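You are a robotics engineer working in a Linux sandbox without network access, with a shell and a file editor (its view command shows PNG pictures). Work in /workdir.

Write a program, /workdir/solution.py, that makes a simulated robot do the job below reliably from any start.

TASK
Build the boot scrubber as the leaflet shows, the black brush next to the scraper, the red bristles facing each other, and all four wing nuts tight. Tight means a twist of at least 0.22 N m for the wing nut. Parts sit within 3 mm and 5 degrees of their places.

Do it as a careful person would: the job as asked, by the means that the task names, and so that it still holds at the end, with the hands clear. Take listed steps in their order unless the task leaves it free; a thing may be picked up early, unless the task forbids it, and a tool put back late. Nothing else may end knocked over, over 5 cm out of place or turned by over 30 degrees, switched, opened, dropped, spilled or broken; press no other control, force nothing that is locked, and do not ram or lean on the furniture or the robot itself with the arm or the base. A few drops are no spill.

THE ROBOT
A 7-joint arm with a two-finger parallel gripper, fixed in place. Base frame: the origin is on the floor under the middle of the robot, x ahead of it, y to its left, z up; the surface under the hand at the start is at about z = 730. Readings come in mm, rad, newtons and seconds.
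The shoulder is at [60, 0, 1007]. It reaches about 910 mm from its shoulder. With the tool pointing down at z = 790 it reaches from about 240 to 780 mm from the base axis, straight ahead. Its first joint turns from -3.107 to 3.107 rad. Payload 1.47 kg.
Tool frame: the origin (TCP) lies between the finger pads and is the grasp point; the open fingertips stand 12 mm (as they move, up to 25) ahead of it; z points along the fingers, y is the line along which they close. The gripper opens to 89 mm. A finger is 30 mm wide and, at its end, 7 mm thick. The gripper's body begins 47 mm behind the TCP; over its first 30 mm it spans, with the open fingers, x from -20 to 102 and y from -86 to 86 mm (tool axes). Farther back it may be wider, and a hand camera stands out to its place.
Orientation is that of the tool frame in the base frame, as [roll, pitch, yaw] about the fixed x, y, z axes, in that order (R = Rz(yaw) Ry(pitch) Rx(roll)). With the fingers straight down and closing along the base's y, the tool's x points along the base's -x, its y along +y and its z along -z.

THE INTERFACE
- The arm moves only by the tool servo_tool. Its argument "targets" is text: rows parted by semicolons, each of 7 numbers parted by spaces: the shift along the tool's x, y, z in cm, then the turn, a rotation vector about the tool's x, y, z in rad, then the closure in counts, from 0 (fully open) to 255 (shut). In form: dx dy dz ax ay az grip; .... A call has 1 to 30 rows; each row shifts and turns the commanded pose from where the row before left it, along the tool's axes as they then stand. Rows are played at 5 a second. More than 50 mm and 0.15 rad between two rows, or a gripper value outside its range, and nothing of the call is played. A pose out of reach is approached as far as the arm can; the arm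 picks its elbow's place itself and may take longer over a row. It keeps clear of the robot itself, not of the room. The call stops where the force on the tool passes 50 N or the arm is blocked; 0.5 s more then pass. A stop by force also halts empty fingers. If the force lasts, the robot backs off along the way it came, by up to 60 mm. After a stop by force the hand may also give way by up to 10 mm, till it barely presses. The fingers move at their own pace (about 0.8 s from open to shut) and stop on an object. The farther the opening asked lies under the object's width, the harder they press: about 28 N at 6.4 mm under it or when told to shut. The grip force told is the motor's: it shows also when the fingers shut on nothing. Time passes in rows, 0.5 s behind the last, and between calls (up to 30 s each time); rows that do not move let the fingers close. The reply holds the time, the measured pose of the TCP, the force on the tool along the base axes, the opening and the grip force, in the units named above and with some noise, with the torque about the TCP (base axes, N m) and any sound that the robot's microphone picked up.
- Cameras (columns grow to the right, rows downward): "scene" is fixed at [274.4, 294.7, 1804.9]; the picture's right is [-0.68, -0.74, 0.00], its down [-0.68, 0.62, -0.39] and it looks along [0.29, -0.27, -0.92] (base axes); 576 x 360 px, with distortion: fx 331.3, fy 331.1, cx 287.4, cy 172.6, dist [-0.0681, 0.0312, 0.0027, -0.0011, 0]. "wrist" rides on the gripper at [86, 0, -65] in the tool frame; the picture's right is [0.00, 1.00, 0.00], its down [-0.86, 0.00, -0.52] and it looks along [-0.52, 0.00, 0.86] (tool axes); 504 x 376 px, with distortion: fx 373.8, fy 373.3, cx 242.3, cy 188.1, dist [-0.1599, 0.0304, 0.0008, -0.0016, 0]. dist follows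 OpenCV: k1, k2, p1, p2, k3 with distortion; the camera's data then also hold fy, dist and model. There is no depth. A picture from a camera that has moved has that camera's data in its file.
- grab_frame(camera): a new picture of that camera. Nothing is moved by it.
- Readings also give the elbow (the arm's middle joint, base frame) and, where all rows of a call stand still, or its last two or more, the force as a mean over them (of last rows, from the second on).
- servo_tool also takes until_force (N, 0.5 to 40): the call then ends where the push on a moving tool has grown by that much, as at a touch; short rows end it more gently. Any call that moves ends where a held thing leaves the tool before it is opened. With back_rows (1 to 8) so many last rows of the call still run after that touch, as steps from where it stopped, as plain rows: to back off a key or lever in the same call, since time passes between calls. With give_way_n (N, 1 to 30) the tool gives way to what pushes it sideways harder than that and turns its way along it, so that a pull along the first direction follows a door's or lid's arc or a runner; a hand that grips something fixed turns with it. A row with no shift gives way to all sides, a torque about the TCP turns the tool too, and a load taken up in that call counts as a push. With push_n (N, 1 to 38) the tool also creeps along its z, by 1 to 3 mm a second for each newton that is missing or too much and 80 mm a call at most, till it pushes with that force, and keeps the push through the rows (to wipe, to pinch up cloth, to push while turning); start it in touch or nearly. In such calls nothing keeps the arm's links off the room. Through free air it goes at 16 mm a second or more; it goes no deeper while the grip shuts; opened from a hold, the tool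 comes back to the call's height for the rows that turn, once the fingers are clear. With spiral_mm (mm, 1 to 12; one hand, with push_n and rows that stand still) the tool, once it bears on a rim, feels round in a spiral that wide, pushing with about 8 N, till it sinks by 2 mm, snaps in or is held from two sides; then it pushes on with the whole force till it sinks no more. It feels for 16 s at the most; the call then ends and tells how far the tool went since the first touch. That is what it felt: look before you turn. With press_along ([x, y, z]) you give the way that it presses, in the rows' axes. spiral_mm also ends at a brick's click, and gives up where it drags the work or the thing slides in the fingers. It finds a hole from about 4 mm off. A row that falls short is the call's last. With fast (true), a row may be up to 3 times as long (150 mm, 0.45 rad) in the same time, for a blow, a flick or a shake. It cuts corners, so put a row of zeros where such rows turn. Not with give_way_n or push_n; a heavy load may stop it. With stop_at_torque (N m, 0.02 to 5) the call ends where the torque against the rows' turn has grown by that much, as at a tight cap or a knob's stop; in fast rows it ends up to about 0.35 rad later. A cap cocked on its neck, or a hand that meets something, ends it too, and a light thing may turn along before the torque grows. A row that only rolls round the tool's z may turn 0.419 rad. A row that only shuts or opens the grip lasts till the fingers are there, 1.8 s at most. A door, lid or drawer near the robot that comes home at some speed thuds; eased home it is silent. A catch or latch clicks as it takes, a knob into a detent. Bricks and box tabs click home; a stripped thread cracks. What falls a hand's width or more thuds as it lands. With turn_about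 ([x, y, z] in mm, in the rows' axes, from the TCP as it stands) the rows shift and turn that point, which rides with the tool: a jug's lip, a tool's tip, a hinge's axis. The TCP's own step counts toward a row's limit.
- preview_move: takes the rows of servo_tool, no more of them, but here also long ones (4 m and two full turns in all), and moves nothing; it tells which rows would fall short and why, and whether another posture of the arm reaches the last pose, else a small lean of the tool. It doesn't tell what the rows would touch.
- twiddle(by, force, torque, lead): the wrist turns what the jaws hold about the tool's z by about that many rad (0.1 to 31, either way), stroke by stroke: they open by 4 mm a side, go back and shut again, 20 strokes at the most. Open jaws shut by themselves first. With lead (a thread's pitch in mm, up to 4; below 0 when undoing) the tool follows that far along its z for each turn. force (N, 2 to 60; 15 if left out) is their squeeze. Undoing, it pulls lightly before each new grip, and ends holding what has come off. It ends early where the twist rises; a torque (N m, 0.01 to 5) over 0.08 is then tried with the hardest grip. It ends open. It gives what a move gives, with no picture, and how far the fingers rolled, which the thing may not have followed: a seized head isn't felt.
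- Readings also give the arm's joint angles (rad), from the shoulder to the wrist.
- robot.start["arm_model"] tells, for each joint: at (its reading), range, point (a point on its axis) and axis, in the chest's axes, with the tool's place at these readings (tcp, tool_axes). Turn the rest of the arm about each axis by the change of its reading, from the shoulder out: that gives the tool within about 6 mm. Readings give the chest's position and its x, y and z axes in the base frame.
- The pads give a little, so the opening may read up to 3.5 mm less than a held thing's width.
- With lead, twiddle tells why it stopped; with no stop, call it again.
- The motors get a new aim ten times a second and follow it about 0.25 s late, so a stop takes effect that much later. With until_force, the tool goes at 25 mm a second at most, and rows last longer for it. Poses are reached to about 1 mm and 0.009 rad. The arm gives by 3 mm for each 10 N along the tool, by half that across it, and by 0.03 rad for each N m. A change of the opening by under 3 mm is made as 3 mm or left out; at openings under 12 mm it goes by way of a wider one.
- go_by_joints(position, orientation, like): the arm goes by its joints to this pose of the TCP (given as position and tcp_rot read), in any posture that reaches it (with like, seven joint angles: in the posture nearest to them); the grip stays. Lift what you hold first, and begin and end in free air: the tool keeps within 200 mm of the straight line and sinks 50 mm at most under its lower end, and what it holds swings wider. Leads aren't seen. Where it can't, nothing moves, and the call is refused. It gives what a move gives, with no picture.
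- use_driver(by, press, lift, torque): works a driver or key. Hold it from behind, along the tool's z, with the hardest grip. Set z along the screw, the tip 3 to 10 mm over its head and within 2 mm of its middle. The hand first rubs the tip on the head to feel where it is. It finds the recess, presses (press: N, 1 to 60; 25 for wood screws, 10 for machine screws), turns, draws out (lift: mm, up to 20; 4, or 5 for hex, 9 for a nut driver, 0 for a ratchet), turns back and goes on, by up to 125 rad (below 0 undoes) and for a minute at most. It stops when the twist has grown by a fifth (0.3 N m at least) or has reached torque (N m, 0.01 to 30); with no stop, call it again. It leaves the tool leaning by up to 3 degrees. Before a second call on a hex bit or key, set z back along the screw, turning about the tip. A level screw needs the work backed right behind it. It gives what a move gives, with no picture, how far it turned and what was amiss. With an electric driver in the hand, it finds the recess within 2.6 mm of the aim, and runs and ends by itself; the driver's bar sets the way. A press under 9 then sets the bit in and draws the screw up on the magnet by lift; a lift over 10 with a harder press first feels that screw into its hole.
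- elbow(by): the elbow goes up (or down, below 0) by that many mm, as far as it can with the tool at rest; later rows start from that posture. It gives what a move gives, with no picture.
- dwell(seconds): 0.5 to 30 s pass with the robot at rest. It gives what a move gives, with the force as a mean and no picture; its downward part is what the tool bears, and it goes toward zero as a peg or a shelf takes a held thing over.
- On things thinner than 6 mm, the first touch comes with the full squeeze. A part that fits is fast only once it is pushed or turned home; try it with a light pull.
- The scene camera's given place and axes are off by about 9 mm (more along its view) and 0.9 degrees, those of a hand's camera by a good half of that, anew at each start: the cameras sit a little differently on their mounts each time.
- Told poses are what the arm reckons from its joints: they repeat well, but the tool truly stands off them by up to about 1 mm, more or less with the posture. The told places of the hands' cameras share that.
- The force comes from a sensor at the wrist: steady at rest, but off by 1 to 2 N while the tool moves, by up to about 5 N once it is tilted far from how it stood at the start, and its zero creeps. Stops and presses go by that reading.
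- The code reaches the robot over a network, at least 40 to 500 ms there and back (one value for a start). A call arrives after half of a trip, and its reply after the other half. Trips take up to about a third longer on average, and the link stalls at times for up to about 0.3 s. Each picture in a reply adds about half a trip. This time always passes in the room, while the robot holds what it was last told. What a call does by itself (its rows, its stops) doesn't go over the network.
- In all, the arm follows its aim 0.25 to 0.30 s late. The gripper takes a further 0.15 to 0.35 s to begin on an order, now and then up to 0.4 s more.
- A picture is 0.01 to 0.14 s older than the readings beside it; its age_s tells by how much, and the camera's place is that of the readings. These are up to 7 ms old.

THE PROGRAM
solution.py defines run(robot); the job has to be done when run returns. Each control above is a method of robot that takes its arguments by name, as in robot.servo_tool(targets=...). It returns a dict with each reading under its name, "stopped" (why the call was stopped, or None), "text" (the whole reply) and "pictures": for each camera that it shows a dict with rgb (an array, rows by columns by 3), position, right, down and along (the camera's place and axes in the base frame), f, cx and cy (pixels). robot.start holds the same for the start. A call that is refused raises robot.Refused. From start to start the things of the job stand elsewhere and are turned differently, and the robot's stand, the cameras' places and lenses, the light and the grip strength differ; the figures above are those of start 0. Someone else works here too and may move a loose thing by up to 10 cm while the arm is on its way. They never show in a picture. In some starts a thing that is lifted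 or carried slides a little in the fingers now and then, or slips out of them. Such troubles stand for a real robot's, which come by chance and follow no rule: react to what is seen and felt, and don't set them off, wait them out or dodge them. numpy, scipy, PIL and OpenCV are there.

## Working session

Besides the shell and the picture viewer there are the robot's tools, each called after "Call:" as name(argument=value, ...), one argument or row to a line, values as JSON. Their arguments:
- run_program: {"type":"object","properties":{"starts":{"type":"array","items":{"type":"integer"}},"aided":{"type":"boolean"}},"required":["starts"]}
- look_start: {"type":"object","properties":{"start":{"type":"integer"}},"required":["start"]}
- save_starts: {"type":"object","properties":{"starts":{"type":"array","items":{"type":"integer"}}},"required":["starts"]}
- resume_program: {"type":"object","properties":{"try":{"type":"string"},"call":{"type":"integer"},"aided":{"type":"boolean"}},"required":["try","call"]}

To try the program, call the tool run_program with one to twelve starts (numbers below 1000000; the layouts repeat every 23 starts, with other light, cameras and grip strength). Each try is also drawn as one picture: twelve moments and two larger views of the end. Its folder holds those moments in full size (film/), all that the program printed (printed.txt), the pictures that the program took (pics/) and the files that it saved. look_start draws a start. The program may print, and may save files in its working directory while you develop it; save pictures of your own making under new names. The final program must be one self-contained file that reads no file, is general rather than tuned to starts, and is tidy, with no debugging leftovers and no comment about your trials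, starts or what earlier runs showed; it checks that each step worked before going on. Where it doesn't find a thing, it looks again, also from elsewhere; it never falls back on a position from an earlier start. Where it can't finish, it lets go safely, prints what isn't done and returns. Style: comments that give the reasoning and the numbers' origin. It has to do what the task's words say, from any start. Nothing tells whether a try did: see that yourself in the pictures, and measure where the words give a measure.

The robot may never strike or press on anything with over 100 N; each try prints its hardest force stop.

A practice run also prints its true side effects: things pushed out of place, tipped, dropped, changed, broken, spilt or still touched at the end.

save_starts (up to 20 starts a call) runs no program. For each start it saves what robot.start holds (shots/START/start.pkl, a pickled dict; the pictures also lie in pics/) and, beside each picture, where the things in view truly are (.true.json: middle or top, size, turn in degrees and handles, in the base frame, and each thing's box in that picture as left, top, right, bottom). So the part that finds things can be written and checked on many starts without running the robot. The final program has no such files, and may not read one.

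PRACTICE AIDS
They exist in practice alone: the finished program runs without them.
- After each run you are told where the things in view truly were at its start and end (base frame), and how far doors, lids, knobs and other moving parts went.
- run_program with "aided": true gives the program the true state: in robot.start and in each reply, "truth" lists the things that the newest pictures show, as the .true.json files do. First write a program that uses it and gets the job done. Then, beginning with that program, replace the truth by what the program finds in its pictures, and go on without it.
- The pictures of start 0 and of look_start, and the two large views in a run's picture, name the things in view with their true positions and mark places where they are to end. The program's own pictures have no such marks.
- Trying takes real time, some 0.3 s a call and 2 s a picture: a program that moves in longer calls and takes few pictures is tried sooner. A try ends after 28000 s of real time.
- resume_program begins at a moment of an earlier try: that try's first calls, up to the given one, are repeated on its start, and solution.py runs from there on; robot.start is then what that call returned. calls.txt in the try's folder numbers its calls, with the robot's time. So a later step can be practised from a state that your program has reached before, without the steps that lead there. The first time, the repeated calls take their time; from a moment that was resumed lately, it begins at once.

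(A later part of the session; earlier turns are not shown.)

```bash
cd /workdir/dev; cat p3_parts.py p4_scene.py
```

```text
# ----------------------------------------------------------------------------------------
# The kit. Sizes were measured in close pictures of the hand camera.
# ----------------------------------------------------------------------------------------
# An outline to look for: the union of `solids`, save where `masks` lie before or behind it.
# Bristles are ragged by `roughness` mm.
Feature = namedtuple("Feature", "material solids masks roughness", defaults=([], 0.0))

# The base's frame has its origin in the middle of the plate's top, x away from the scraper.
BOARD_TOP, TABLE_TOP, STUD_TOP, RIM_TOP, POST_TOP = -7.0, -18.0, 87.0, 8.0, 30.0
BOARD_X, BOARD_Y = (-178.0, 138.0), (-390.0, 390.0)
POCKETS_X, SLOT_X = (-50.0, 12.0, 74.0), -98.0
STUDS_X, STUDS_Y = (80.0, -56.0), (92.0, -92.0)
STUDS = [(x, y) for x in STUDS_X for y in STUDS_Y]
BRUSH_SEAT, STRIP_SEAT, NUT_SEAT = 36.0, 70.0, 73.0    # tube 36, side brush 34, strip 3
SUPPORT_TOP = BOARD_TOP + 9

PLATE = Solid([p for x in (-102.8, 102.8) for y in (-105.8, 105.8) for z in (-5, 0) for p in ring(12.5, z, x, y, 16)], 4)
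PLATE_OUTLINE = Feature("green", [PLATE])
STANDING_FIXTURES = (
    [cylinder(4, (0, STUD_TOP), x, y, 6, 6) for x, y in STUDS]
    + [box((-105, -91), (58 * s, 76 * s), (0, POST_TOP), 6) for s in (-1, 1)]
    # What holds the parts ready on the board: bars for the strips, blocks for the scraper, pegs for the tubes.
    + [box((x - 4, x + 4), (151 * s, 193 * s), (BOARD_TOP, SUPPORT_TOP), 6) for x in (-20, 69) for s in (-1, 1)]
    + [box((-111, -90), (y - 7, y + 7), (BOARD_TOP, BOARD_TOP + 13), 6) for y in (-345, -255)]
    + [cylinder(3, (BOARD_TOP, BOARD_TOP + 10), -140, y, 6, 6) for y in (186, 242, 298, 354)])
FLAT_FIXTURES = [
    box((-600, 600), (-900, 900), (-200, TABLE_TOP), 1000),
    box(BOARD_X, BOARD_Y, (-30, BOARD_TOP), 8),
    box((-115, 115), (-118, 118), (-30, 0), 8)]
# The leaflet leans back behind the board's left half.
LEAFLET = Solid([(x, y, z) for y in (90, 490) for x, z in ((140, TABLE_TOP), (400, TABLE_TOP), (400, 280), (330, 280))], 20)


def ground_under(x, y):
    """The height of the plate, board or table at a place in the base's frame."""
    if abs(x) < 115 and abs(y) < 118:
        return 0.0
    return BOARD_TOP if BOARD_X[0] < x < BOARD_X[1] and BOARD_Y[0] < y < BOARD_Y[1] else TABLE_TOP


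def rounded_block(length, width, height, radius):
    ways = unit(np.array([w for w in itertools.product((-1, 0, 1), repeat=3) if any(w)], float))
    core = itertools.product((radius - length / 2, length / 2 - radius), (radius - width / 2, width / 2 - radius),
                             (radius, height - radius))
    return Solid([corner + radius * way for corner in core for way in ways])


def tapered(lower, upper):
    return Solid([(sx * x, sy * y, z) for x, y, z in (lower, upper) for sx in (-1, 1) for sy in (-1, 1)])


def holes(material, radius, z):
    return Feature(material, [cylinder(radius, (z - 0.02, z), x, spacing=9) for x in (-68, 68)])


class Kind:
    """A sort of part. Its frame has the origin in the middle of its foot, x along it and z up as built in."""

    def __init__(self, name, count, solids, features, patch, rests, twins, in_hand=None):
        self.name, self.count, self.solids, self.features = name, count, solids, features
        # In the hand, bristles are too near to give a clean outline, while wood shows well over the green plate.
        self.features_in_hand = in_hand or features
        self.patch = patch    # length, width and height of the patch of colour that gives it away from above
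        self.rests = rests    # how it may lie, seen from the foot of that patch
        self.twins = twins    # the turns that leave it looking the same
        self.corners = np.vstack([s.corners for s in solids])
        self.middle = (self.corners.min(0) + self.corners.max(0)) / 2
        self.radius = np.linalg.norm(self.corners - self.middle, axis=1).max()
        self.small = self.radius < 30
        if self.small:
            grid = np.stack(np.meshgrid(*[np.arange(-21, 37, 1.2)] * 3), -1).reshape(-1, 3)
            self.filling = grid[np.min([s.gap(grid) for s in solids], 0) < 0] - self.middle


AS_IS, HALF_TURN = np.eye(4), turn(Z, 180)


def upside_down(axis, height):
    return shift(z=height) @ turn(axis, 180)


def sole_brush(black):
    block, tufts = rounded_block(120, 40, 15.5, 2), box((-53.5, 53.5), (-13.5, 13.5), (15.5, 29))
    strays = tapered((56, 17, 15.5), (61, 23, 39))
    solids, twins = [box((-60, 60), (-20, 20), (0, 38), 4)], [AS_IS, HALF_TURN]
    if black:
        features = [Feature("black", [block], [strays]), Feature("black", [tapered((54, 14, 15.5), (55, 15, 31))], [block], 2.0)]
        return Kind("black sole brush", 1, solids, features, (120, 42, 18), [AS_IS], twins, features[:1])
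    return Kind("brown sole brush", 2, solids, [Feature("brown", [tufts], [], 1.5)], (109, 30, 24), [AS_IS], twins,
                [Feature("wood", [block], [strays])])


def scraper():
    top = [(-70, 50), (-50, 50), (-40, 44), (40, 44), (50, 50), (70, 50)]
    edge = [plate([a, b, (b[0], b[1] - 0.05), (a[0], a[1] - 0.05)], 4) for a, b in zip(top, top[1:])]
    edge.sort(key=lambda s: abs(s.middle[0]))
    return Kind("scraper", 1, [box((-70, 70), (-2, 2), (0, 47), 4)], [Feature("steel", edge)],
                (140, 5, 47), [AS_IS], [AS_IS, HALF_TURN])


def spacer_tube():
    body = cylinder(10, (0, 36))
    return Kind("spacer tube", 4, [body], [Feature("black", [body])], (22, 16, 14),
                [AS_IS] + [turn(Z, yaw) @ turn(X, 90) for yaw in range(0, 180, 12)], [AS_IS, upside_down(Y, 36)])


def side_brush():
    block, tufts = box((-92, 92), (-15, 15), (0, 34)), box((-82, 82), (15, 39.5), (4, 30))
    features = [Feature("red", [tufts], [block], 1.5), holes("shade", 4.75, 34)]
    return Kind("side brush", 2, [box((-92, 92), (-15, 15), (0, 34), 4), box((-82, 82), (15, 42), (3, 31), 4)], features,
                (162, 25, 24), [shift(y=-27), HALF_TURN @ shift(y=-27)], [AS_IS], [Feature("wood", [block]), features[1]])


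def clamp_strip():
    body = box((-90, 90), (-14, 14), (0, 3))
    return Kind("clamp strip", 2, [body], [Feature("steel", [body]), holes("not steel", 4.55, 1.5)],
                (180, 28, 10), [shift(z=SUPPORT_TOP - BOARD_TOP), AS_IS], [AS_IS, HALF_TURN])


def wing_nut():
    wing = [(7, 1), (12.5, 4.3), (18.7, 11.7), (19.3, 17.5), (16, 20.7), (11.5, 19), (7, 10)]
    solids = [cylinder(8, (0, 9.6))] + [plate([(s * x, z) for x, z in wing], 2.8, 1.5) for s in (-1, 1)]
    # It comes to rest in many ways, so all are tried, about 22 degrees apart.
    rests = [turn(Z, yaw) @ turn(X, lean) @ turn(Z, roll) for lean in np.arange(0, 181, 22.5)
             for yaw in np.linspace(0, 360, max(1, round(16 * np.sin(np.radians(lean)))), endpoint=False)
             for roll in np.arange(0, 180, 22.5)]
    return Kind("wing nut", 4, solids, [Feature("brass", solids)], (16, 10, 9), rests, [AS_IS, HALF_TURN])


BROWN, BLACK = sole_brush(black=False), sole_brush(black=True)
SCRAPER, TUBE, SIDE, STRIP, NUT = scraper(), spacer_tube(), side_brush(), clamp_strip(), wing_nut()
KINDS = [SIDE, BROWN, BLACK, STRIP, SCRAPER, TUBE, NUT]


class Part:
    def __init__(self, kind, T):
        self.kind, self.T, self.built_in, self.failures = kind, T, False, 0

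    @property
    def middle(self):
        return carry(self.T, self.kind.middle)

    @property
    def bodies(self):
        return [(solid, self.T) for solid in self.kind.solids]


# ----------------------------------------------------------------------------------------
# The gripper's shape, in the tool frame
# ----------------------------------------------------------------------------------------
def fingertip(opening):
    """How far the fingertips stand ahead of the TCP: they swing on links 55 mm long."""
    return 23.6 - 55 + np.sqrt(55 ** 2 - (opening / 2 - 8.9) ** 2)


PADS = [box((-13.85, 13.85), (0, 2 * s), (-42, -0.6), 1.5) for s in (-1, 1)]
BLADES = [box((-15, 15), (2 * s, 8.05 * s), (-46, 0), 1.5) for s in (-1, 1)]
KNUCKLES = [box((-14, 14), (8 * s, 14 * s), (-46, -15), 3) for s in (-1, 1)]
LINKS = [Solid([(x, s * y, z) for x in (-20, 20) for y, z in ((0, -36), (24, -36), (0, -75), (42, -75))], 5) for s in (-1, 1)]
GRIPPER_BODY = [box((-20, 20), (-55, 55), (-77, -47), 10), box((20, 103), (-48, 48), (-110, -47), 10),
                box((-42, 42), (-55, 55), (-170, -77), 10)]


def finger_frames(tool, opening):
    return [tool @ shift(0, s * opening / 2, fingertip(opening)) for s in (-1, 1)]


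def finger_bodies(tool, opening):
    frames = finger_frames(tool, opening)
    return [(pair[side], frames[side]) for pair in (PADS, BLADES, KNUCKLES, LINKS) for side in (0, 1)]




def skin(solid, spacing):
    """Points all over a solid's surface."""
    spans = zip(solid.corners.min(0), solid.corners.max(0))
    grid = np.array(list(itertools.product(*[np.linspace(a, b, int((b - a) / spacing) + 2) for a, b in spans])))
    return np.vstack([solid.corners, solid.points, grid[abs(solid.gap(grid) + spacing / 2) < spacing / 2 + 0.01]])


# The front 33 mm of each finger are what the camera's place is measured by.
FINGER_FRONTS = [Feature("dark", [box((-13.85, 13.85), (0, 2 * s), (-33, -0.6)), box((-15, 15), (2 * s, 8.05 * s), (-33, 0))],
                         [box((-15, 15), (0, 8 * s), (-46, -33)), KNUCKLES[side], LINKS[side]]) for side, s in enumerate((-1, 1))]
# ----------------------------------------------------------------------------------------
# Finding things
# ----------------------------------------------------------------------------------------
CELL = 2.0    # mm a cell, in the maps that are searched from above
FLAT, LOOSE = np.array([10, 10, 0.3, 0.2, 0.2, 10]), np.array([10, 10, 6, 12, 12, 15])
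GRIPPED = np.array([0.6, 0.15, 0.25, 0.15, 0.3, 0.15])    # in the tool's axes: the pads leave little free
ROUGH_PLATE_HEIGHT = 748.0    # the table is at about 730, the board is 11 thick and the plate stands 7 high
CONVINCING = 0.5    # a true fit's contrast is 0.65 to 0.95, a false one's under 0.4


def colour_balance(view):
    """Channel gains that give the board, the largest warm surface in view, its usual colour."""
    colours = view.raw[::4, ::4].reshape(-1, 3) + 1
    colours = colours[colours.mean(1) > 0.6 * np.median(colours)]
    warmth = colours[:, 0] / colours[:, 1]
    warm = colours[warmth > np.mean(np.percentile(warmth, (10, 80)))]
    return np.array([150, 122, 89]) / np.median(warm, 0)


def uncovered(view, bodies, margin=5):
    """A mask of the pixels that none of the bodies covers."""
    mask = np.ones(view.raw.shape[:2], np.uint8)
    for solid, T in bodies:
        points = carry(T, np.vstack([solid.corners, solid.points[::4]]))
        points = points[(points - view.eye) @ view.camera[:3, 2] > 15]
        if len(points):
            cv2.fillConvexPoly(mask, cv2.convexHull(view.project(points).clip(-3000, 3000).astype(np.int32)), 0)
    return cv2.erode(mask, np.ones((2 * margin + 1,) * 2)).astype(np.float32)


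def evidence(view, material, mask, points):
    """The material's score at points in space, and whether they can be seen at all."""
    pixels = view.project(points)
    ahead = (points - view.eye) @ view.camera[:3, 2] > 20
    return view.sample(view.score[material], pixels), view.sample(mask, pixels) * view.within(pixels) * ahead


def patches(view, material, mask, size, frame, bounds, cell=CELL, least=0.3):
    """Strength and pose (best first) of the rectangles of a material that show in the plane z = 0 of `frame`."""
    xs, ys = (np.arange(low, high, cell) for low, high in bounds)
    if min(len(xs), len(ys)) < 10:
        return []
    grid = np.stack(np.meshgrid(xs, ys, [0.0]), -1)[:, :, 0]
    score, seen = (np.float32(a) for a in evidence(view, material, mask, carry(frame, grid)))
    if (score * seen).sum() * cell ** 2 < 0.3 * size[0] * size[1]:
        return []
    if material == "brass":
        score = cv2.morphologyEx(score, cv2.MORPH_CLOSE, np.ones((5, 5)))    # fills a nut's bore
    half = int((np.hypot(*size) / 2 + 8) / cell) + 1
    u, v = np.meshgrid(*[np.arange(-half, half + 1) * cell] * 2)
    best, best_yaw = np.full(score.shape, -1.0), np.zeros(score.shape)
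    for yaw in np.arange(0, 180, 30 if size[0] < 50 else 5 if size[1] > 10 else 3):
        c, s = np.cos(np.radians(yaw)), np.sin(np.radians(yaw))
        out = np.maximum(abs(u * c + v * s) - size[0] / 2, abs(v * c - u * s) - size[1] / 2)
        inside, around = np.float32(out <= 0), np.float32((out > 4) & (out < 8 + cell))
        response = (cv2.filter2D((2 * score - 1) * seen, -1, inside / inside.sum(), borderType=cv2.BORDER_CONSTANT)
                    - cv2.filter2D(score * seen, -1, around / around.sum(), borderType=cv2.BORDER_CONSTANT))
        best_yaw[response > best] = yaw
        best = np.maximum(best, response)
    found = []
    while best.max() > least and len(found) < 8:
        peak = np.unravel_index(best.argmax(), best.shape)
        place = pose(grid[peak]) @ turn(Z, best_yaw[peak])
        found.append((best[peak], frame @ place))
        local = abs(carry(inverse(place), grid))
        best[(local[..., 0] < 0.8 * size[0]) & (local[..., 1] < max(size[1], 14))] = -1
    return found


class Scene:
    """What is known of the base and the parts."""

    def __init__(self, base):
        self.base, self.parts, self.last_seen = base, [], {}

    def ground(self, point):
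        return self.base[2, 3] + ground_under(*carry(inverse(self.base), point)[:2])

    def loose(self, kind):
        return [part for part in self.parts if part.kind is kind and not part.built_in]

    def missing(self, kind):
        return kind.count - sum(part.kind is kind for part in self.parts)

    def standing(self, but=None):
        return ([(solid, self.base) for solid in STANDING_FIXTURES]
                + [body for part in self.parts if part is not but for body in part.bodies])

    def blockers(self, kind, T, views, but=None):
        """For each view, what may hide a part of this kind near pose T."""
        return [in_the_way(view, carry(T, kind.middle), kind.radius + 15,
                           self.standing(but) + finger_bodies(view.tool, view.opening)) for view in views]

    def mask(self, view, but=None):
        others = [body for part in self.parts if part is not but for body in part.bodies]
        return uncovered(view, others + finger_bodies(view.tool, view.opening))

    def silhouette_guesses(self, kind, spot, views, but):
        """The poses of a small part whose shadows best cover its colour near `spot`, in all views."""
        cell, side, slack = 1.5, 30, 9
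        steps = (np.arange(side + 2 * slack) - slack - side // 2 + 0.5) * cell
        turned = np.array([rest[:3, :3] for rest in kind.rests])
        total, sights = 0, []
        for view in views:
            sight = unit(spot - view.eye)
            across = unit(np.cross(sight, X))
            axes = np.array([across, np.cross(sight, across)])
            plane = spot + steps[:, None, None] * axes[0] + steps[None, :, None] * axes[1]
            score, seen = evidence(view, kind.features[0].material, self.mask(view, but), plane)
            windows = np.lib.stride_tricks.sliding_window_view(np.float32((2 * score - 1) * seen), (side, side))
            index = ((axes @ turned) @ kind.filling.T / cell + side // 2).astype(int).clip(0, side - 1)
            shadows = np.zeros((len(turned), side * side), np.float32)
            np.put_along_axis(shadows, index[:, 0] * side + index[:, 1], 1, 1)
            gain = shadows @ windows.reshape(-1, side * side).T
            total = total + gain.max(1)
            if seen.mean() > 0.4:
                sights.append((axes, (np.array(np.divmod(gain.argmax(1), 2 * slack + 1)).T - slack) * cell))
        guesses = []
        for k in np.argsort(-total)[:8 if kind is NUT else 3]:
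            # It lies on each line of sight, and (with a fifth of the weight) touches the ground.
            height = self.ground(spot) - ((kind.corners - kind.middle) @ turned[k][2]).min() - spot[2]
            offset = np.linalg.lstsq(np.vstack([axes for axes, _ in sights] + [0.2 * Z]),
                                     np.concatenate([found[k] for _, found in sights] + [[0.2 * height]]), rcond=None)[0]
            guesses.append(pose(spot + offset, turned[k]) @ pose(-kind.middle))
        return guesses

    def resting_poses(self, kind, T):
        """The ways in which a part seen near pose T can truly rest: level, or leaning on the board's edge."""
        axis = T[:3, 2]
        if kind is NUT and axis[2] < 0.96:
            return []
        level = unit(axis * (1, 1, 0)) if kind is TUBE and abs(axis[2]) < 0.7 else Z * np.sign(axis[2])
        T = inverse(self.base) @ pose(carry(T, kind.middle), rotation_of(swing(axis, level)) @ T[:3, :3]) @ pose(-kind.middle)
        corners, middle = carry(T, kind.corners), carry(T, kind.middle)
        T = shift(z=-corners[:, 2].min()) @ T
        floors = {ground_under(*(middle + 6 * way)[:2]) for way in (X, -X, Y, -Y)}
        poses = [shift(z=floor) @ T for floor in floors | ({SUPPORT_TOP} if kind is STRIP else set())]
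        for out, edge in ((X, BOARD_X[1]), (-X, -BOARD_X[0]), (Y, BOARD_Y[1]), (-Y, -BOARD_Y[0])):
            overhang = corners @ out - edge
            if not kind.small and overhang.min() < 0 < middle @ out - edge + 6:
                lean = np.degrees(np.arctan2(BOARD_TOP - TABLE_TOP, overhang.max()))
                hinge = pose(middle * (1, 1, 0) + BOARD_TOP * Z) @ turn(np.cross(Z, out), lean) @ pose(-middle * (1, 1, 0)) @ T
                poses.append(shift(z=TABLE_TOP - carry(hinge, kind.corners)[:, 2].min()) @ hinge)
        return [self.base @ T for T in poses]

    def best_fit(self, kind, guesses, views, but=None):
        """The pose that explains the views best, and its contrast. A true resting pose counts as the likelier."""
        blockers = self.blockers(kind, guesses[0], views, but)

        def rated(T, spread, reaches):
            T = fit(kind.features, T, views, blockers, spread, pose(carry(T, kind.features[0].solids[0].middle)), reaches)
            value, length = contrast(kind.features, T, views, blockers)
            return value * min(1, length / (3.5 * kind.radius)), T

        def best(ratings):
            return sorted(ratings, key=lambda rating: -rating[0])

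        if kind.small:
            rough = best(rated(T, LOOSE if kind is NUT else FLAT, (4, 2)) for T in guesses)
            free = best(rated(T, LOOSE, (2, 1, 0.6)) for _, T in rough[:3 if kind is NUT else 1])[0]
            resting = [rated(T, FLAT, (3, 1.5, 0.6)) for T in self.resting_poses(kind, free[1])]
        else:
            rough = best(rated(T, FLAT, (10, 5, 2)) for T in guesses)
            resting = [rated(T, FLAT, (6, 3, 1.5, 0.6)) for T in self.resting_poses(kind, rough[0][1])]
            free = rated(best(rough + resting)[0][1], LOOSE, (10, 6, 4, 2, 1))
        bonus = 0.04 if kind.small else 0.12
        value, T = best(resting)[0] if resting and best(resting)[0][0] + bonus > free[0] else free
        return T, value

    def confirm(self, part, views):
        """Measure a known part anew; False if it is no longer there."""
        kind = part.kind
        guesses = self.silhouette_guesses(kind, part.middle, views, part) if kind.small else []
        T, value = self.best_fit(kind, guesses + [part.T], views, part)
        if value > CONVINCING:
            part.T = T
        part.value = value  #DEV
        return value > CONVINCING

    def showing(self, point, views, but=None):
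        """The (at most three) nearest of the views that show a point."""
        clear = [view for view in views if view.within(view.project(point), 12) and not hidden(
            view, point[None], in_the_way(view, point, 0, self.standing(but) + finger_bodies(view.tool, view.opening)), 0.95)]
        return sorted(clear, key=lambda view: np.linalg.norm(view.eye - point))[:3]

    def forget_what_has_gone(self, views):
        for part in [part for part in self.parts if not part.built_in]:
            kind, seen_in = part.kind, self.showing(part.middle, views, part)
            value, length = contrast(kind.features, part.T, seen_in, self.blockers(kind, part.T, seen_in, part))
            if length > 3 * kind.radius and value < CONVINCING and not self.confirm(part, seen_in):
                self.forget(part)

    def forget(self, part):
        self.parts.remove(part)
        self.last_seen[part.kind] = part.middle

    def seeds(self, kind, view):
        """Where the view has patches of the kind's colour, with their strengths."""
        length, width, height = kind.patch
        frame = self.base @ shift(z=BOARD_TOP + height - (5 if kind.small else 0))
        seen = carry(inverse(frame), view.at_height(view.size * np.array([(0, 0), (1, 0), (0, 1), (1, 1)]), frame[2, 3]))
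        bounds = np.clip([seen.min(0)[:2], seen.max(0)[:2]], (-380, -620), (260, 620)).T
        found = patches(view, kind.features[0].material, self.mask(view), (length, width), frame, bounds)
        for _, seed in found:
            seed[:3, 3] = view.at_height(view.project(seed[:3, 3]), self.ground(seed[:3, 3]) + height)[0]
        return [(strength, seed, view) for strength, seed in found]

    def search(self, views):
        """Add the parts that the views show and that are not known yet."""
        for kind in filter(self.missing, KINDS):
            for _, seed, view in sorted((s for view in views for s in self.seeds(kind, view)), key=lambda s: -s[0])[:24]:
                spot = seed[:3, 3]
                if not self.missing(kind) or self.occupied(spot):
                    continue
                seen_in = self.showing(spot, views) or [view]
                guesses = (self.silhouette_guesses(kind, spot, seen_in, None) if kind.small else
                           [seed @ shift(z=-kind.patch[2]) @ rest for rest in kind.rests])
                T, value = self.best_fit(kind, guesses, seen_in)
                if value > CONVINCING and not self.occupied(carry(T, kind.middle)):
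                    self.parts.append(Part(kind, T))
                    self.parts[-1].value = value  #DEV

    def occupied(self, point):
        return any(solid.gap(carry(inverse(T), [point]))[0] < 5
                   for solid, T in [b for part in self.parts for b in part.bodies] + [(LEAFLET, self.base)])




def plates_in(view):
    """Where the green plate may be, best first. The kit is laid out with the scraper's end towards the robot."""
    frame = shift(z=ROUGH_PLATE_HEIGHT)
    seen = view.at_height(view.size * np.array([(0, 0), (1, 0), (0, 1), (1, 1)]), ROUGH_PLATE_HEIGHT)[:, :2]
    found = patches(view, "green", uncovered(view, finger_bodies(view.tool, view.opening)), (234, 234), frame,
                    np.array([seen.min(0), seen.max(0)]).T, cell=4.0, least=0.4)
    return [placed(turn(Z, (heading(T) + 45) % 90 - 45), T[:3, 3]) for _, T in found]


def calibrate(views, base):
    """The camera's place on the gripper and the base's pose, from the outlines of the fingers and the plate."""
    spread = np.r_[5, 5, 5, np.radians([1, 1, 1]), 15, 15, 8, np.radians([0.1, 0.1, 5])]
    step = np.zeros(12)

    def base_for(x):
        for view in views:
            view.mount = nudged(STATED_MOUNT, x[:6])
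        return nudged(base, x[6:])

    for reach in (12, 8, 4, 2, 1, 0.6, 0.6):
        T = base_for(step)
        plates = [Edges(view, PLATE_OUTLINE, T, finger_bodies(view.tool, view.opening), 1.5 * reach) for view in views]
        fingers = [(Edges(view, FINGER_FRONTS[side], frame, finger_bodies(view.tool, view.opening)[1 - side::2], reach), frame)
                   for view in views for side, frame in enumerate(finger_frames(view.tool, view.opening))]

        def misfit(x):
            moved = base_for(x)
            return np.concatenate([0.6 * e.misfit(moved) for e in plates] + [e.misfit(frame) for e, frame in fingers])

        step = robust_steps(misfit, step, spread)
    base = base_for(step)
    return views[0].mount, base


def pose_in_hand(kind, held, view):
    """A held part's pose in the tool frame, measured anew, and its contrast. It may have slid or pivoted on the pads."""
    fingers, pads = [finger_bodies(view.tool, view.opening)], shift(z=fingertip(view.opening) - 5)

    def rated(guess, spread, reaches):
        T = fit(kind.features_in_hand, view.tool @ guess, [view], fingers, spread, view.tool @ pads, reaches)
        value, length = contrast(kind.features_in_hand, T, [view], fingers)
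        return inverse(view.tool) @ T, value * min(1, length / (1.2 * kind.radius))

    best = rated(held, GRIPPED, (3, 2, 1, 0.6))
    if best[1] < 0.7:
        slid = [pads @ shift(x, 0, z) @ turn(Y, pitch) @ inverse(pads) @ held
                for x, z in ((0, 0), (-6, 0), (6, 0), (0, 5)) for pitch in (0, -10, 10, -25, 25)]
        other = max((rated(guess, 5 * GRIPPED, (6, 3, 1.5, 0.6)) for guess in slid), key=lambda rating: rating[1])
        best = other if other[1] > max(0.6, best[1] + 0.1) else best
    return best
```

```bash
cd /workdir/dev; cat p5_arm.py p6_plan.py
```

```text
# ----------------------------------------------------------------------------------------
# The arm
# ----------------------------------------------------------------------------------------
STRETCH = 636.0    # shoulder to wrist; the elbow is straight, and locks, at about 645
FULLY_OPEN = 89.0


class Trouble(Exception):
    """A step did not work, and has to be begun anew."""


class GiveUp(Exception):
    """The job cannot be finished."""


def pointing(yaw, tilt=0.0):
    """Fingers down with the camera towards `yaw`, then tilted so that the camera rises."""
    return turn(Z, yaw) @ turn(Y, -tilt) @ turn(X, 180)


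class Kinematics:
    def __init__(self, start):
        model, chest = start["arm_model"], pose(start["chest position"], np.array(start["chest axes"]).T)
        self.home, self.limits = np.array(model["at"]), np.array(model["range"])
        self.points, self.axes = carry(chest, model["point"]), unit(np.array(model["axis"]) @ chest[:3, :3].T)
        self.tool = chest @ pose(model["tcp"], rotation_of(vector_of(np.array(model["tool_axes"]).T)))
        self.shoulder = self.points[1]
        wrist = carry(inverse(self.tool), self.points[5])
        self.hand_length, self.wrist_offset = -wrist[2], np.hypot(*wrist[:2])

    def forward(self, joints):
        """The tool's pose, and a point on each joint's axis with its direction."""
        T, points, axes = np.eye(4), [], []
        for point, axis, angle in zip(self.points, self.axes, joints - self.home):
            points.append(T[:3, :3] @ point + T[:3, 3])
            axes.append(T[:3, :3] @ axis)
            R = rotation_of(axis * angle)
            T = T @ pose(point - R @ point, R)
        return T @ self.tool, np.array(points), np.array(axes)

    def stretch(self, T):
        """An estimate of the distance from shoulder to wrist, which lies beside the tool's axis."""
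        flange = carry(inverse(T), self.shoulder) + self.hand_length * Z
        return np.hypot(np.hypot(*flange[:2]) - self.wrist_offset, flange[2])

    def solve(self, T, near=None):
        """Joint angles for a pose with the elbow up, or None if it is out of comfortable reach."""
        if self.stretch(T) > STRETCH + 5:
            return None
        wrist = carry(T, -self.hand_length * Z) - self.shoulder
        azimuth = np.arctan2(wrist[1], wrist[0])
        roll = azimuth - np.arctan2(T[0, 1], -T[1, 1])
        joints = np.array([azimuth, 0.4, 0, 1.5, 0, 1, roll] if near is None else near, float)
        for _ in range(40):
            reached, points, axes = self.forward(joints)
            error = np.r_[(T[:3, 3] - reached[:3, 3]) / 300, vector_of(T[:3, :3] @ reached[:3, :3].T)]
            J = np.vstack([np.cross(axes, reached[:3, 3] - points).T / 300, axes.T, 0.03 * np.eye(7)[2]])
            step = np.linalg.solve(J.T @ J + 1e-4 * np.eye(7), J.T @ np.r_[error, -0.03 * joints[2]])
            if np.linalg.norm(step) < 2e-3:
                break
            joints += step * min(1, 0.4 / abs(step).max())
        if near is None:
            joints[6] = (joints[6] + np.pi) % (2 * np.pi) - np.pi
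        inside = (joints > self.limits[:, 0] + 0.08).all() and (joints < self.limits[:, 1] - 0.08).all()
        comfortable = np.linalg.norm(points[5] - self.shoulder) < STRETCH and joints[3] > 0.5
        return joints if inside and comfortable and np.linalg.norm(error) < 2e-3 else None


class Arm:
    """The robot's controls, in terms of the tool poses that go with the hand camera's pictures."""

    def __init__(self, robot):
        self.robot, self.kinematics = robot, Kinematics(robot.start)
        self.mount, self.balance = STATED_MOUNT, np.ones(3)
        # The readings stand off those poses by a millimetre or two, which every picture measures.
        self.offsets, self.closure = [np.zeros(3)], 0
        self.take(robot.start)
        self.aim = self.reading

    def take(self, reply):
        self.reading = pose(reply["position"], Rotation.from_euler("xyz", reply["tcp_rot"]).as_matrix())
        self.joints, self.opening = np.array(reply["joint angles"]), reply["grip_width"]
        self.force, self.torque = np.array(reply["wrist_force"]), np.array(reply["wrist_torque"])
        self.squeeze, self.stopped = reply["gripper_force"], reply["stopped"]
        self.clock = reply["clock"]  #DEV

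    @property
    def offset(self):
        return pose(np.mean(self.offsets[-6:], 0))

    @property
    def tool(self):
        return self.offset @ self.reading

    @property
    def target(self):
        """The commanded pose; unlike the reading it is free of the joints' play."""
        return self.offset @ self.aim

    def picture(self):
        view = View(self.robot.grab_frame(camera="wrist")["pictures"]["wrist"], self.opening, self.mount, self.balance)
        self.offsets.append(view.tool[:3, 3] - self.reading[:3, 3])
        keep(view)  #DEV
        return view

    def rows(self, steps, **options):
        """Play steps (mm and rad, in the tool's axes). True if they ran to their end."""
        for first in range(0, len(steps), 30):
            batch, path = steps[first:first + 30], [self.aim]
            for step in batch:
                path += [nudged(path[-1], step * share) for share in (0.25, 0.5, 0.75, 1)]
            text = "; ".join(" ".join(f"{v:.5f}" for v in (*step[:3] / 10, *step[3:])) + f" {self.closure}" for step in batch)
            self.take(self.robot.servo_tool(targets=text, **options))
            if self.stopped:    # the commanded pose is then as far along the rows as the tool got
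                self.aim = min(path, key=lambda T: np.linalg.norm(step_between(T, self.reading) * (1, 1, 1, 50, 50, 50)))
            else:
                self.aim = path[-1]
            if "push_n" in options or np.linalg.norm(self.aim[:3, 3] - self.reading[:3, 3]) > 12:
                self.aim = self.reading
            if self.stopped:
                return False
        return True

    def steps_to(self, goal, pace, eased=True):
        """A straight way from the commanded pose, at most `pace` mm and 0.14 rad a row."""
        start = self.target
        way, twist = goal[:3, 3] - start[:3, 3], step_between(start, goal)[3:]
        count = int(max(np.linalg.norm(way) / pace, np.linalg.norm(twist) / 0.14) * (1.6 if eased else 1)) + 1
        shares = np.linspace(0, 1, count + 1)
        if eased:
            shares = (1 - np.cos(np.pi * shares)) / 2
        path = [pose(start[:3, 3] + way * s, start[:3, :3] @ rotation_of(twist * s)) for s in shares]
        return [step_between(a, b) for a, b in zip(path, path[1:])]

    def move(self, goal, pace=45, **options):
        """Go straight to a pose where nothing should be in the way."""
        if not self.rows(self.steps_to(goal, pace, eased=not options), **options):
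            raise Trouble(f"a move was stopped ({self.stopped})")

    def feel(self, goal, force, pace=1.0):
        """Go straight towards a pose; True if a touch ended the move."""
        return not self.rows(self.steps_to(goal, pace, eased=False), until_force=force)

    def swing_to(self, goal, joints):
        asked = inverse(self.offset) @ goal
        self.take(self.robot.go_by_joints(position=asked[:3, 3].tolist(), like=joints.tolist(),
                                          orientation=Rotation.from_matrix(asked[:3, :3]).as_euler("xyz").tolist()))
        self.aim = self.reading if self.stopped else asked
        if self.stopped:
            raise Trouble(f"a move was stopped ({self.stopped})")

    def set_opening(self, millimetres):
        """The fingers take up this opening during the next move."""
        self.closure = int(np.clip(round((FULLY_OPEN - millimetres) / 0.349), 0, 255))

    def grip(self, millimetres):
        self.set_opening(millimetres)
        self.rows([np.zeros(6)])
# ----------------------------------------------------------------------------------------
# Choosing grasps. The hand always comes and goes from above, so a map of heights tells
# whether there is room for it.
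# ----------------------------------------------------------------------------------------
class Relief:
    CORNER, SHAPE = np.array([150.0, -850.0]), (950, 1700)    # one cell a millimetre

    def __init__(self, bodies, floor):
        self.heights, self.widened = np.full(self.SHAPE, floor, np.float32), {}
        for solid, T in bodies:
            corners = carry(T, solid.corners)[:, :2] - self.CORNER
            low, high = (np.clip(c, 0, self.SHAPE).astype(int) for c in (corners.min(0), corners.max(0) + 2))
            cells = np.stack(np.meshgrid(np.arange(low[0], high[0]), np.arange(low[1], high[1]), indexing="ij"), -1)
            planes = solid.planes @ inverse(T)
            slope = np.where(abs(planes[:, 2]) < 1e-6, 1e-6, planes[:, 2])
            z = -((cells + self.CORNER) @ planes[:, :2].T + planes[:, 3]) / slope
            top, bottom = z[..., slope > 0].min(-1), z[..., slope < 0].max(-1)
            patch = self.heights[low[0]:high[0], low[1]:high[1]]
            np.maximum(patch, np.where(top > bottom, top, floor), out=patch)

    def under(self, points, margin):
        """The greatest height within `margin` mm of each point."""
        if margin not in self.widened:
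            shape = cv2.MORPH_ELLIPSE if margin < 10 else cv2.MORPH_RECT
            self.widened[margin] = cv2.dilate(self.heights, cv2.getStructuringElement(shape, (2 * margin + 1,) * 2))
        i, j = np.clip(points[..., :2] - self.CORNER + 0.5, 0, np.array(self.SHAPE) - 1).astype(int).T
        return self.widened[margin][i, j].T

    def room(self, points, margin):
        return (points[:, 2] - self.under(points, margin)).min()

    def finger_room(self, tool, opening, margin=2):
        frames = finger_frames(tool, opening)
        return self.room(np.vstack([carry(frame, points) for frame, points in zip(frames, FINGER_POINTS)]), margin)

    def hand_room(self, tool, opening, margin=2):
        """How far the hand could sink before its fingers touch, or its body comes within 5 mm of anything."""
        return min(self.finger_room(tool, opening, margin), self.room(carry(tool, BODY_POINTS), 6) - 5)


FINGER_POINTS = [np.vstack([PADS[s].points[::2], BLADES[s].points[::2], KNUCKLES[s].points, skin(LINKS[s], 5)]) for s in (0, 1)]
BODY_POINTS = np.vstack([skin(solid, 11) for solid in GRIPPER_BODY])
PAD_FACE = np.array([(x, 0, z) for x in np.linspace(-15, 15, 31) for z in np.linspace(-40, 0, 41)])
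WRIST_RADIUS = 55.0

# A way to hold a part: the tool's pose, the part's width there, the opening to arrive with,
# and whether the fingertips have to feel for the ground to get enough of the part.
Grasp = namedtuple("Grasp", "tool width opening grounded cost by_edges", defaults=(False,))
# A grasp, and where the part is taken with it: its place in the scrubber, or a spot to be put down at.
Plan = namedtuple("Plan", "grasp goal final")


def pinch(frame, yaw, tilt, width, low, high, roll=0, back=0):
    """The tool's pose that closes along the frame's y, with the pads centred on its heights from low to high."""
    hand = turn(X, roll) @ pointing(yaw, tilt)
    faces = np.vstack([carry(hand, PAD_FACE + s * (width / 2 + 8) * Y) for s in (-1, 1)])
    bottom = faces[:, 2].min()
    x = faces[faces[:, 2] - bottom <= high - low, 0].mean()
    y = np.tan(np.radians(roll)) * (bottom + (high - low) / 2)
    return frame @ shift(-x, y, low - bottom) @ hand @ shift(back, 0, -fingertip(width))


def lean_of(part):
    """Degrees from standing as it is built in; a tube may stand on either end."""
    lean = degrees_between(part.T[:3, 2], Z)
    return min(lean, 180 - lean) if part.kind is TUBE else lean


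def stood_up(part):
    """The pose of a part after it has righted itself."""
    axis = part.T[:3, 2]
    return pose(part.middle, rotation_of(swing(axis, Z * np.sign(axis[2]))) @ part.T[:3, :3]) @ pose(-part.kind.middle)


def level_frame(point, across):
    return pose(point) @ turn(Z, np.degrees(np.arctan2(-across[0], across[1])))


def grasps_of_long_part(part, ground):
    # Middle and width across, lowest height of the fingertips (they must clear the pockets' rims or the
    # side brush below), highest that the pads can press on, and the farthest grip from the middle.
    y, width, low, high, farthest = {BROWN: (0, 40, 6, 15.5, 36), BLACK: (0, 40, 6, 15.5, 36), SCRAPER: (0, 4, 25, 44, 18),
                                     SIDE: (13.5, 57, 12, 31, 54), STRIP: (0, 28, -3, 3, 36)}[part.kind]
    grounded = part.kind is STRIP and part.T[2, 3] - ground < 5
    for offset, yaw, tilt in itertools.product(range(-farthest, farthest + 1, 18), (0, 180), range(-30, 31, 5)):
        frame, cost = part.T @ shift(offset, y), abs(tilt) + 0.4 * abs(offset)
        if abs(tilt) <= (5 if part.kind is STRIP else 30):
            for room, extra in ((18, 0), (10, 15)):
                yield Grasp(pinch(frame, yaw, tilt, width, 0 if grounded else low, high), width, width + room, grounded, cost + extra)
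        if part.kind in (BROWN, BLACK) and tilt % 10 == 0:
            # Beyond the reach of an upright hand, it leans sideways and takes the brush by its edges.
            for roll in (-32, -26, -20, -14, -8, 8, 14, 20, 26, 32):
                yield Grasp(pinch(frame, yaw, tilt, 44, 2.5, 30, roll), 44, 70, False, 100 + cost + 2 * abs(roll), True)


def grasps_of_tube(part, ground):
    if lean_of(part) < 45:
        frame = part.T if part.T[2, 2] > 0 else part.T @ TUBE.twins[1]
        for yaw, tilt, room in itertools.product(range(0, 360, 15), (0, 10, 20), (18, 10)):
            yield Grasp(pinch(frame @ turn(Z, yaw - heading(frame)), 0, tilt, 20, 20, 36), 20, 20 + room, False, tilt + 18 - room)
        return
    axis = part.T[:3, 2]
    for way, tilt, room in itertools.product((-1, 1), (-25, -20, -15, 0, 20), (18, 10)):
        # The end towards the camera will be its top, and is held so that the fingers stay off the ground then.
        frame = level_frame(part.middle + 5 * way * axis, np.cross(Z, way * axis))
        yield Grasp(pinch(frame, 0, tilt, 20, -8, 2), 20, 20 + room, False, abs(tilt + 22) + 18 - room)


def grasps_of_nut(part, ground):
    if lean_of(part) < 25:
        # Flat on both wings, just above the boss.
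        for yaw, tilt in itertools.product((0, 180), (0, 3, -3, 6, -6, 9, -9)):
            yield Grasp(pinch(part.T, yaw, tilt, 3, 11.5, 20), 3, 18, False, 2 * abs(tilt))
    tips = carry(part.T, [(-19.3, 0, 15), (19.3, 0, 15)])
    span = tips[1] - tips[0]
    if abs(span[2]) < 22:
        # From wing tip to wing tip. One of them lies on the ground, so the pads' whole edge has to.
        width, depth = np.hypot(*span[:2]) + 1, tips[:, 2].min() - tips[:, 2].mean() - 5
        for yaw, skew, back, room in itertools.product((0, 180), (0, -10, 10), (9, 0, -9), (12, 7)):
            frame = level_frame(tips.mean(0), span) @ turn(Z, skew)
            yield Grasp(pinch(frame, yaw, 0, width, depth, 5, back=back), width, width + room, True,
                        30 + 2 * abs(skew) + 12 - room + (9 - back) / 2)
    if abs(part.T[2, 1]) < 0.6:
        # Across the boss, where the wings stand out of the way.
        frame = level_frame(carry(part.T, (0, 0, 5)), part.T[:3, 1])
        for yaw, tilt in itertools.product((0, 180), (0, -15, 15)):
            yield Grasp(pinch(frame, yaw, tilt, 16, -4, 6), 16, 32, False, 60 + abs(tilt))


class Planner:
    # How far a part may be let go above its seat: the rest of its way is guided.
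    DROP = {BROWN: 3.5, BLACK: 3.5, SCRAPER: 3, TUBE: 16, SIDE: 6, STRIP: 6, NUT: 2}

    def __init__(self, scene, kinematics, part, tool):
        self.scene, self.kinematics, self.part, self.tool = scene, kinematics, part, tool
        floor = scene.base[2, 3] + TABLE_TOP
        bodies = scene.standing(but=part) + [(solid, scene.base) for solid in FLAT_FIXTURES + [LEAFLET]]
        self.others, self.everything = Relief(bodies, floor), Relief(bodies + part.bodies, floor)

    def reachable(self, tool):
        joints = self.kinematics.solve(tool)
        return joints is not None and self.others.room(self.kinematics.forward(joints)[1][5:], 45) > WRIST_RADIUS

    def grasps(self):
        """The ways in which the hand can get at the part, cheapest first."""
        part, found = self.part, []
        source = {TUBE: grasps_of_tube, NUT: grasps_of_nut}.get(part.kind, grasps_of_long_part)
        for grasp in source(part, self.scene.ground(part.middle)):
            if self.kinematics.stretch(grasp.tool) > STRETCH:
                continue
            room = min(self.everything.hand_room(grasp.tool, grasp.opening), self.others.hand_room(grasp.tool, grasp.width))
            if grasp.grounded and -6.5 < room < 1:
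                grasp = grasp._replace(tool=shift(z=-room) @ grasp.tool)
                if part.kind is NUT and not self.covers_wing_tips(grasp):
                    continue
            elif room < 1:
                continue
            else:
                grasp = grasp._replace(grounded=False)
            narrow = self.everything.finger_room(grasp.tool, grasp.opening, 5) < -2
            found.append(grasp._replace(cost=grasp.cost + 25 * narrow))
        return sorted(found, key=lambda grasp: grasp.cost + self.detour(grasp.tool))

    def detour(self, tool):
        """Keeps the choice from flitting between grasps that are about as good as each other."""
        step = step_between(self.tool, tool)
        angle = np.degrees(np.linalg.norm(step[3:]))
        return min(angle, 12) + angle / 30

    def covers_wing_tips(self, grasp):
        tips = carry(inverse(grasp.tool) @ self.part.T, [(-19.3, 0, 15), (19.3, 0, 15)])
        return tips[:, 2].max() < fingertip(grasp.width) + 2.5

    def drop(self, tool, width):
        """How far above its seat a part has to be let go for the hand to have room."""
        return max(0, -min(self.others.hand_room(tool, width), self.others.hand_room(tool, width + RELEASE)))

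    def can_build_in(self, held, width, goal, slack=0):
        tool = goal @ inverse(held)
        if degrees_between(tool[:3, 2], -Z) > 35 or self.kinematics.stretch(tool) > STRETCH:
            return False
        hover = shift(z=self.scene.base[2, 3] + STUD_TOP + 10 - goal[2, 3]) @ tool
        return self.drop(tool, width) <= self.DROP[self.part.kind] + slack and self.reachable(tool) and self.reachable(hover)

    def ways_in(self, held, width, seats):
        """The poses at its seats which the part can be given when it is held so, handiest first."""
        kind = self.part.kind
        spins = [turn(Z, angle) for angle in range(0, 360, 15)] if kind.small else [AS_IS]
        goals = [seat @ spin @ twin for seat in seats for spin in spins for twin in kind.twins[:1 if kind is NUT else 2]]
        goals.sort(key=lambda goal: self.awkwardness(goal @ inverse(held)))
        return (goal for goal in goals if self.can_build_in(held, width, goal))

    def awkwardness(self, tool):
        """Degrees by which the camera is turned from pointing away from the robot."""
        return degrees_between(tool[:3, 0] * (1, 1, 0), (tool[:3, 3] - self.kinematics.shoulder) * (1, 1, 0))

    def free_spots(self):
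        """Level places with room all round, near the robot and within the board's width."""
        spots = carry(self.scene.base, [(x, y, 0) for x in range(-300, -120, 15) for y in range(-300, 301, 20)])
        spots[:, 2] = [self.scene.ground(spot) for spot in spots]
        reach = 32 if self.part.kind.small else int(self.part.kind.radius) + 12
        level = self.others.under(spots, reach) < spots[:, 2] + 1
        level &= [all(self.scene.ground(spot + reach * way) == spot[2] for way in (X, -X, Y, -Y)) for spot in spots]
        handy = self.part.middle * (0, 0.7, 0) + 480 * X
        return sorted(spots[level], key=lambda spot: np.linalg.norm((spot - handy)[:2]))

    def ways_down(self, held, width, spots, leans):
        """Poses on the spots in which the held part can be put down, leaning by one of the given angles."""
        kind, current = self.part.kind, self.part.T
        up = -Z if kind is TUBE and held[0, 2] < 0 and lean_of(self.part) > 45 or kind is TUBE and current[2, 2] < -0.7 else Z
        righting = swing(current[:3, :3] @ up, Z)
        for lean, spot in itertools.product(leans, spots):
            rotation = pose(rotation=rotation_of(righting - unit(righting) * np.radians(lean)) @ current[:3, :3])
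            goals = []
            for yaw in range(0, 360, 20):
                goal = turn(Z, yaw) @ rotation
                corners = carry(goal, kind.corners)
                goals.append(pose(spot - (*carry(goal, kind.middle)[:2], corners[:, 2].min())) @ goal)
            for goal in sorted(goals, key=lambda goal: self.awkwardness(goal @ inverse(held))):
                tool = goal @ inverse(held)
                if self.drop(tool, width) < 0.7 and self.reachable(tool) and self.reachable(shift(z=120) @ tool):
                    yield goal

    def leans(self):
        """The leans to put the part down at: the first ones leave it standing, the last only lay it elsewhere."""
        lean = lean_of(self.part)
        if not self.part.kind.small or lean < 25:
            return [(0,)]
        # A nut stands up by itself from 45 degrees, a tube from 29.
        return [(15, 20, 25) if self.part.kind is NUT else (0, 5), (min(lean, 90),)]

    def plan(self, seats):
        """Straight into a seat if that can be done, else by way of a free spot; None if the part can't be got at."""
        grasps = [grasp for grasp in self.grasps() if self.reachable(grasp.tool)][:40]
        direct = [grasp for grasp in grasps if grasp.cost < (30 if self.part.kind is NUT else 100) and lean_of(self.part) < 35]
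        for grasp in direct:
            for goal in self.ways_in(inverse(grasp.tool) @ self.part.T, grasp.width, seats):
                return Plan(grasp, goal, True)
        spots = self.free_spots()[:30:6]
        for leans in self.leans():
            for grasp in grasps[:8]:
                for goal in self.ways_down(inverse(grasp.tool) @ self.part.T, grasp.width, spots, leans):
                    return Plan(grasp, goal, False)
        return None


RELEASE = 9.0    # mm by which the fingers open to let go
```

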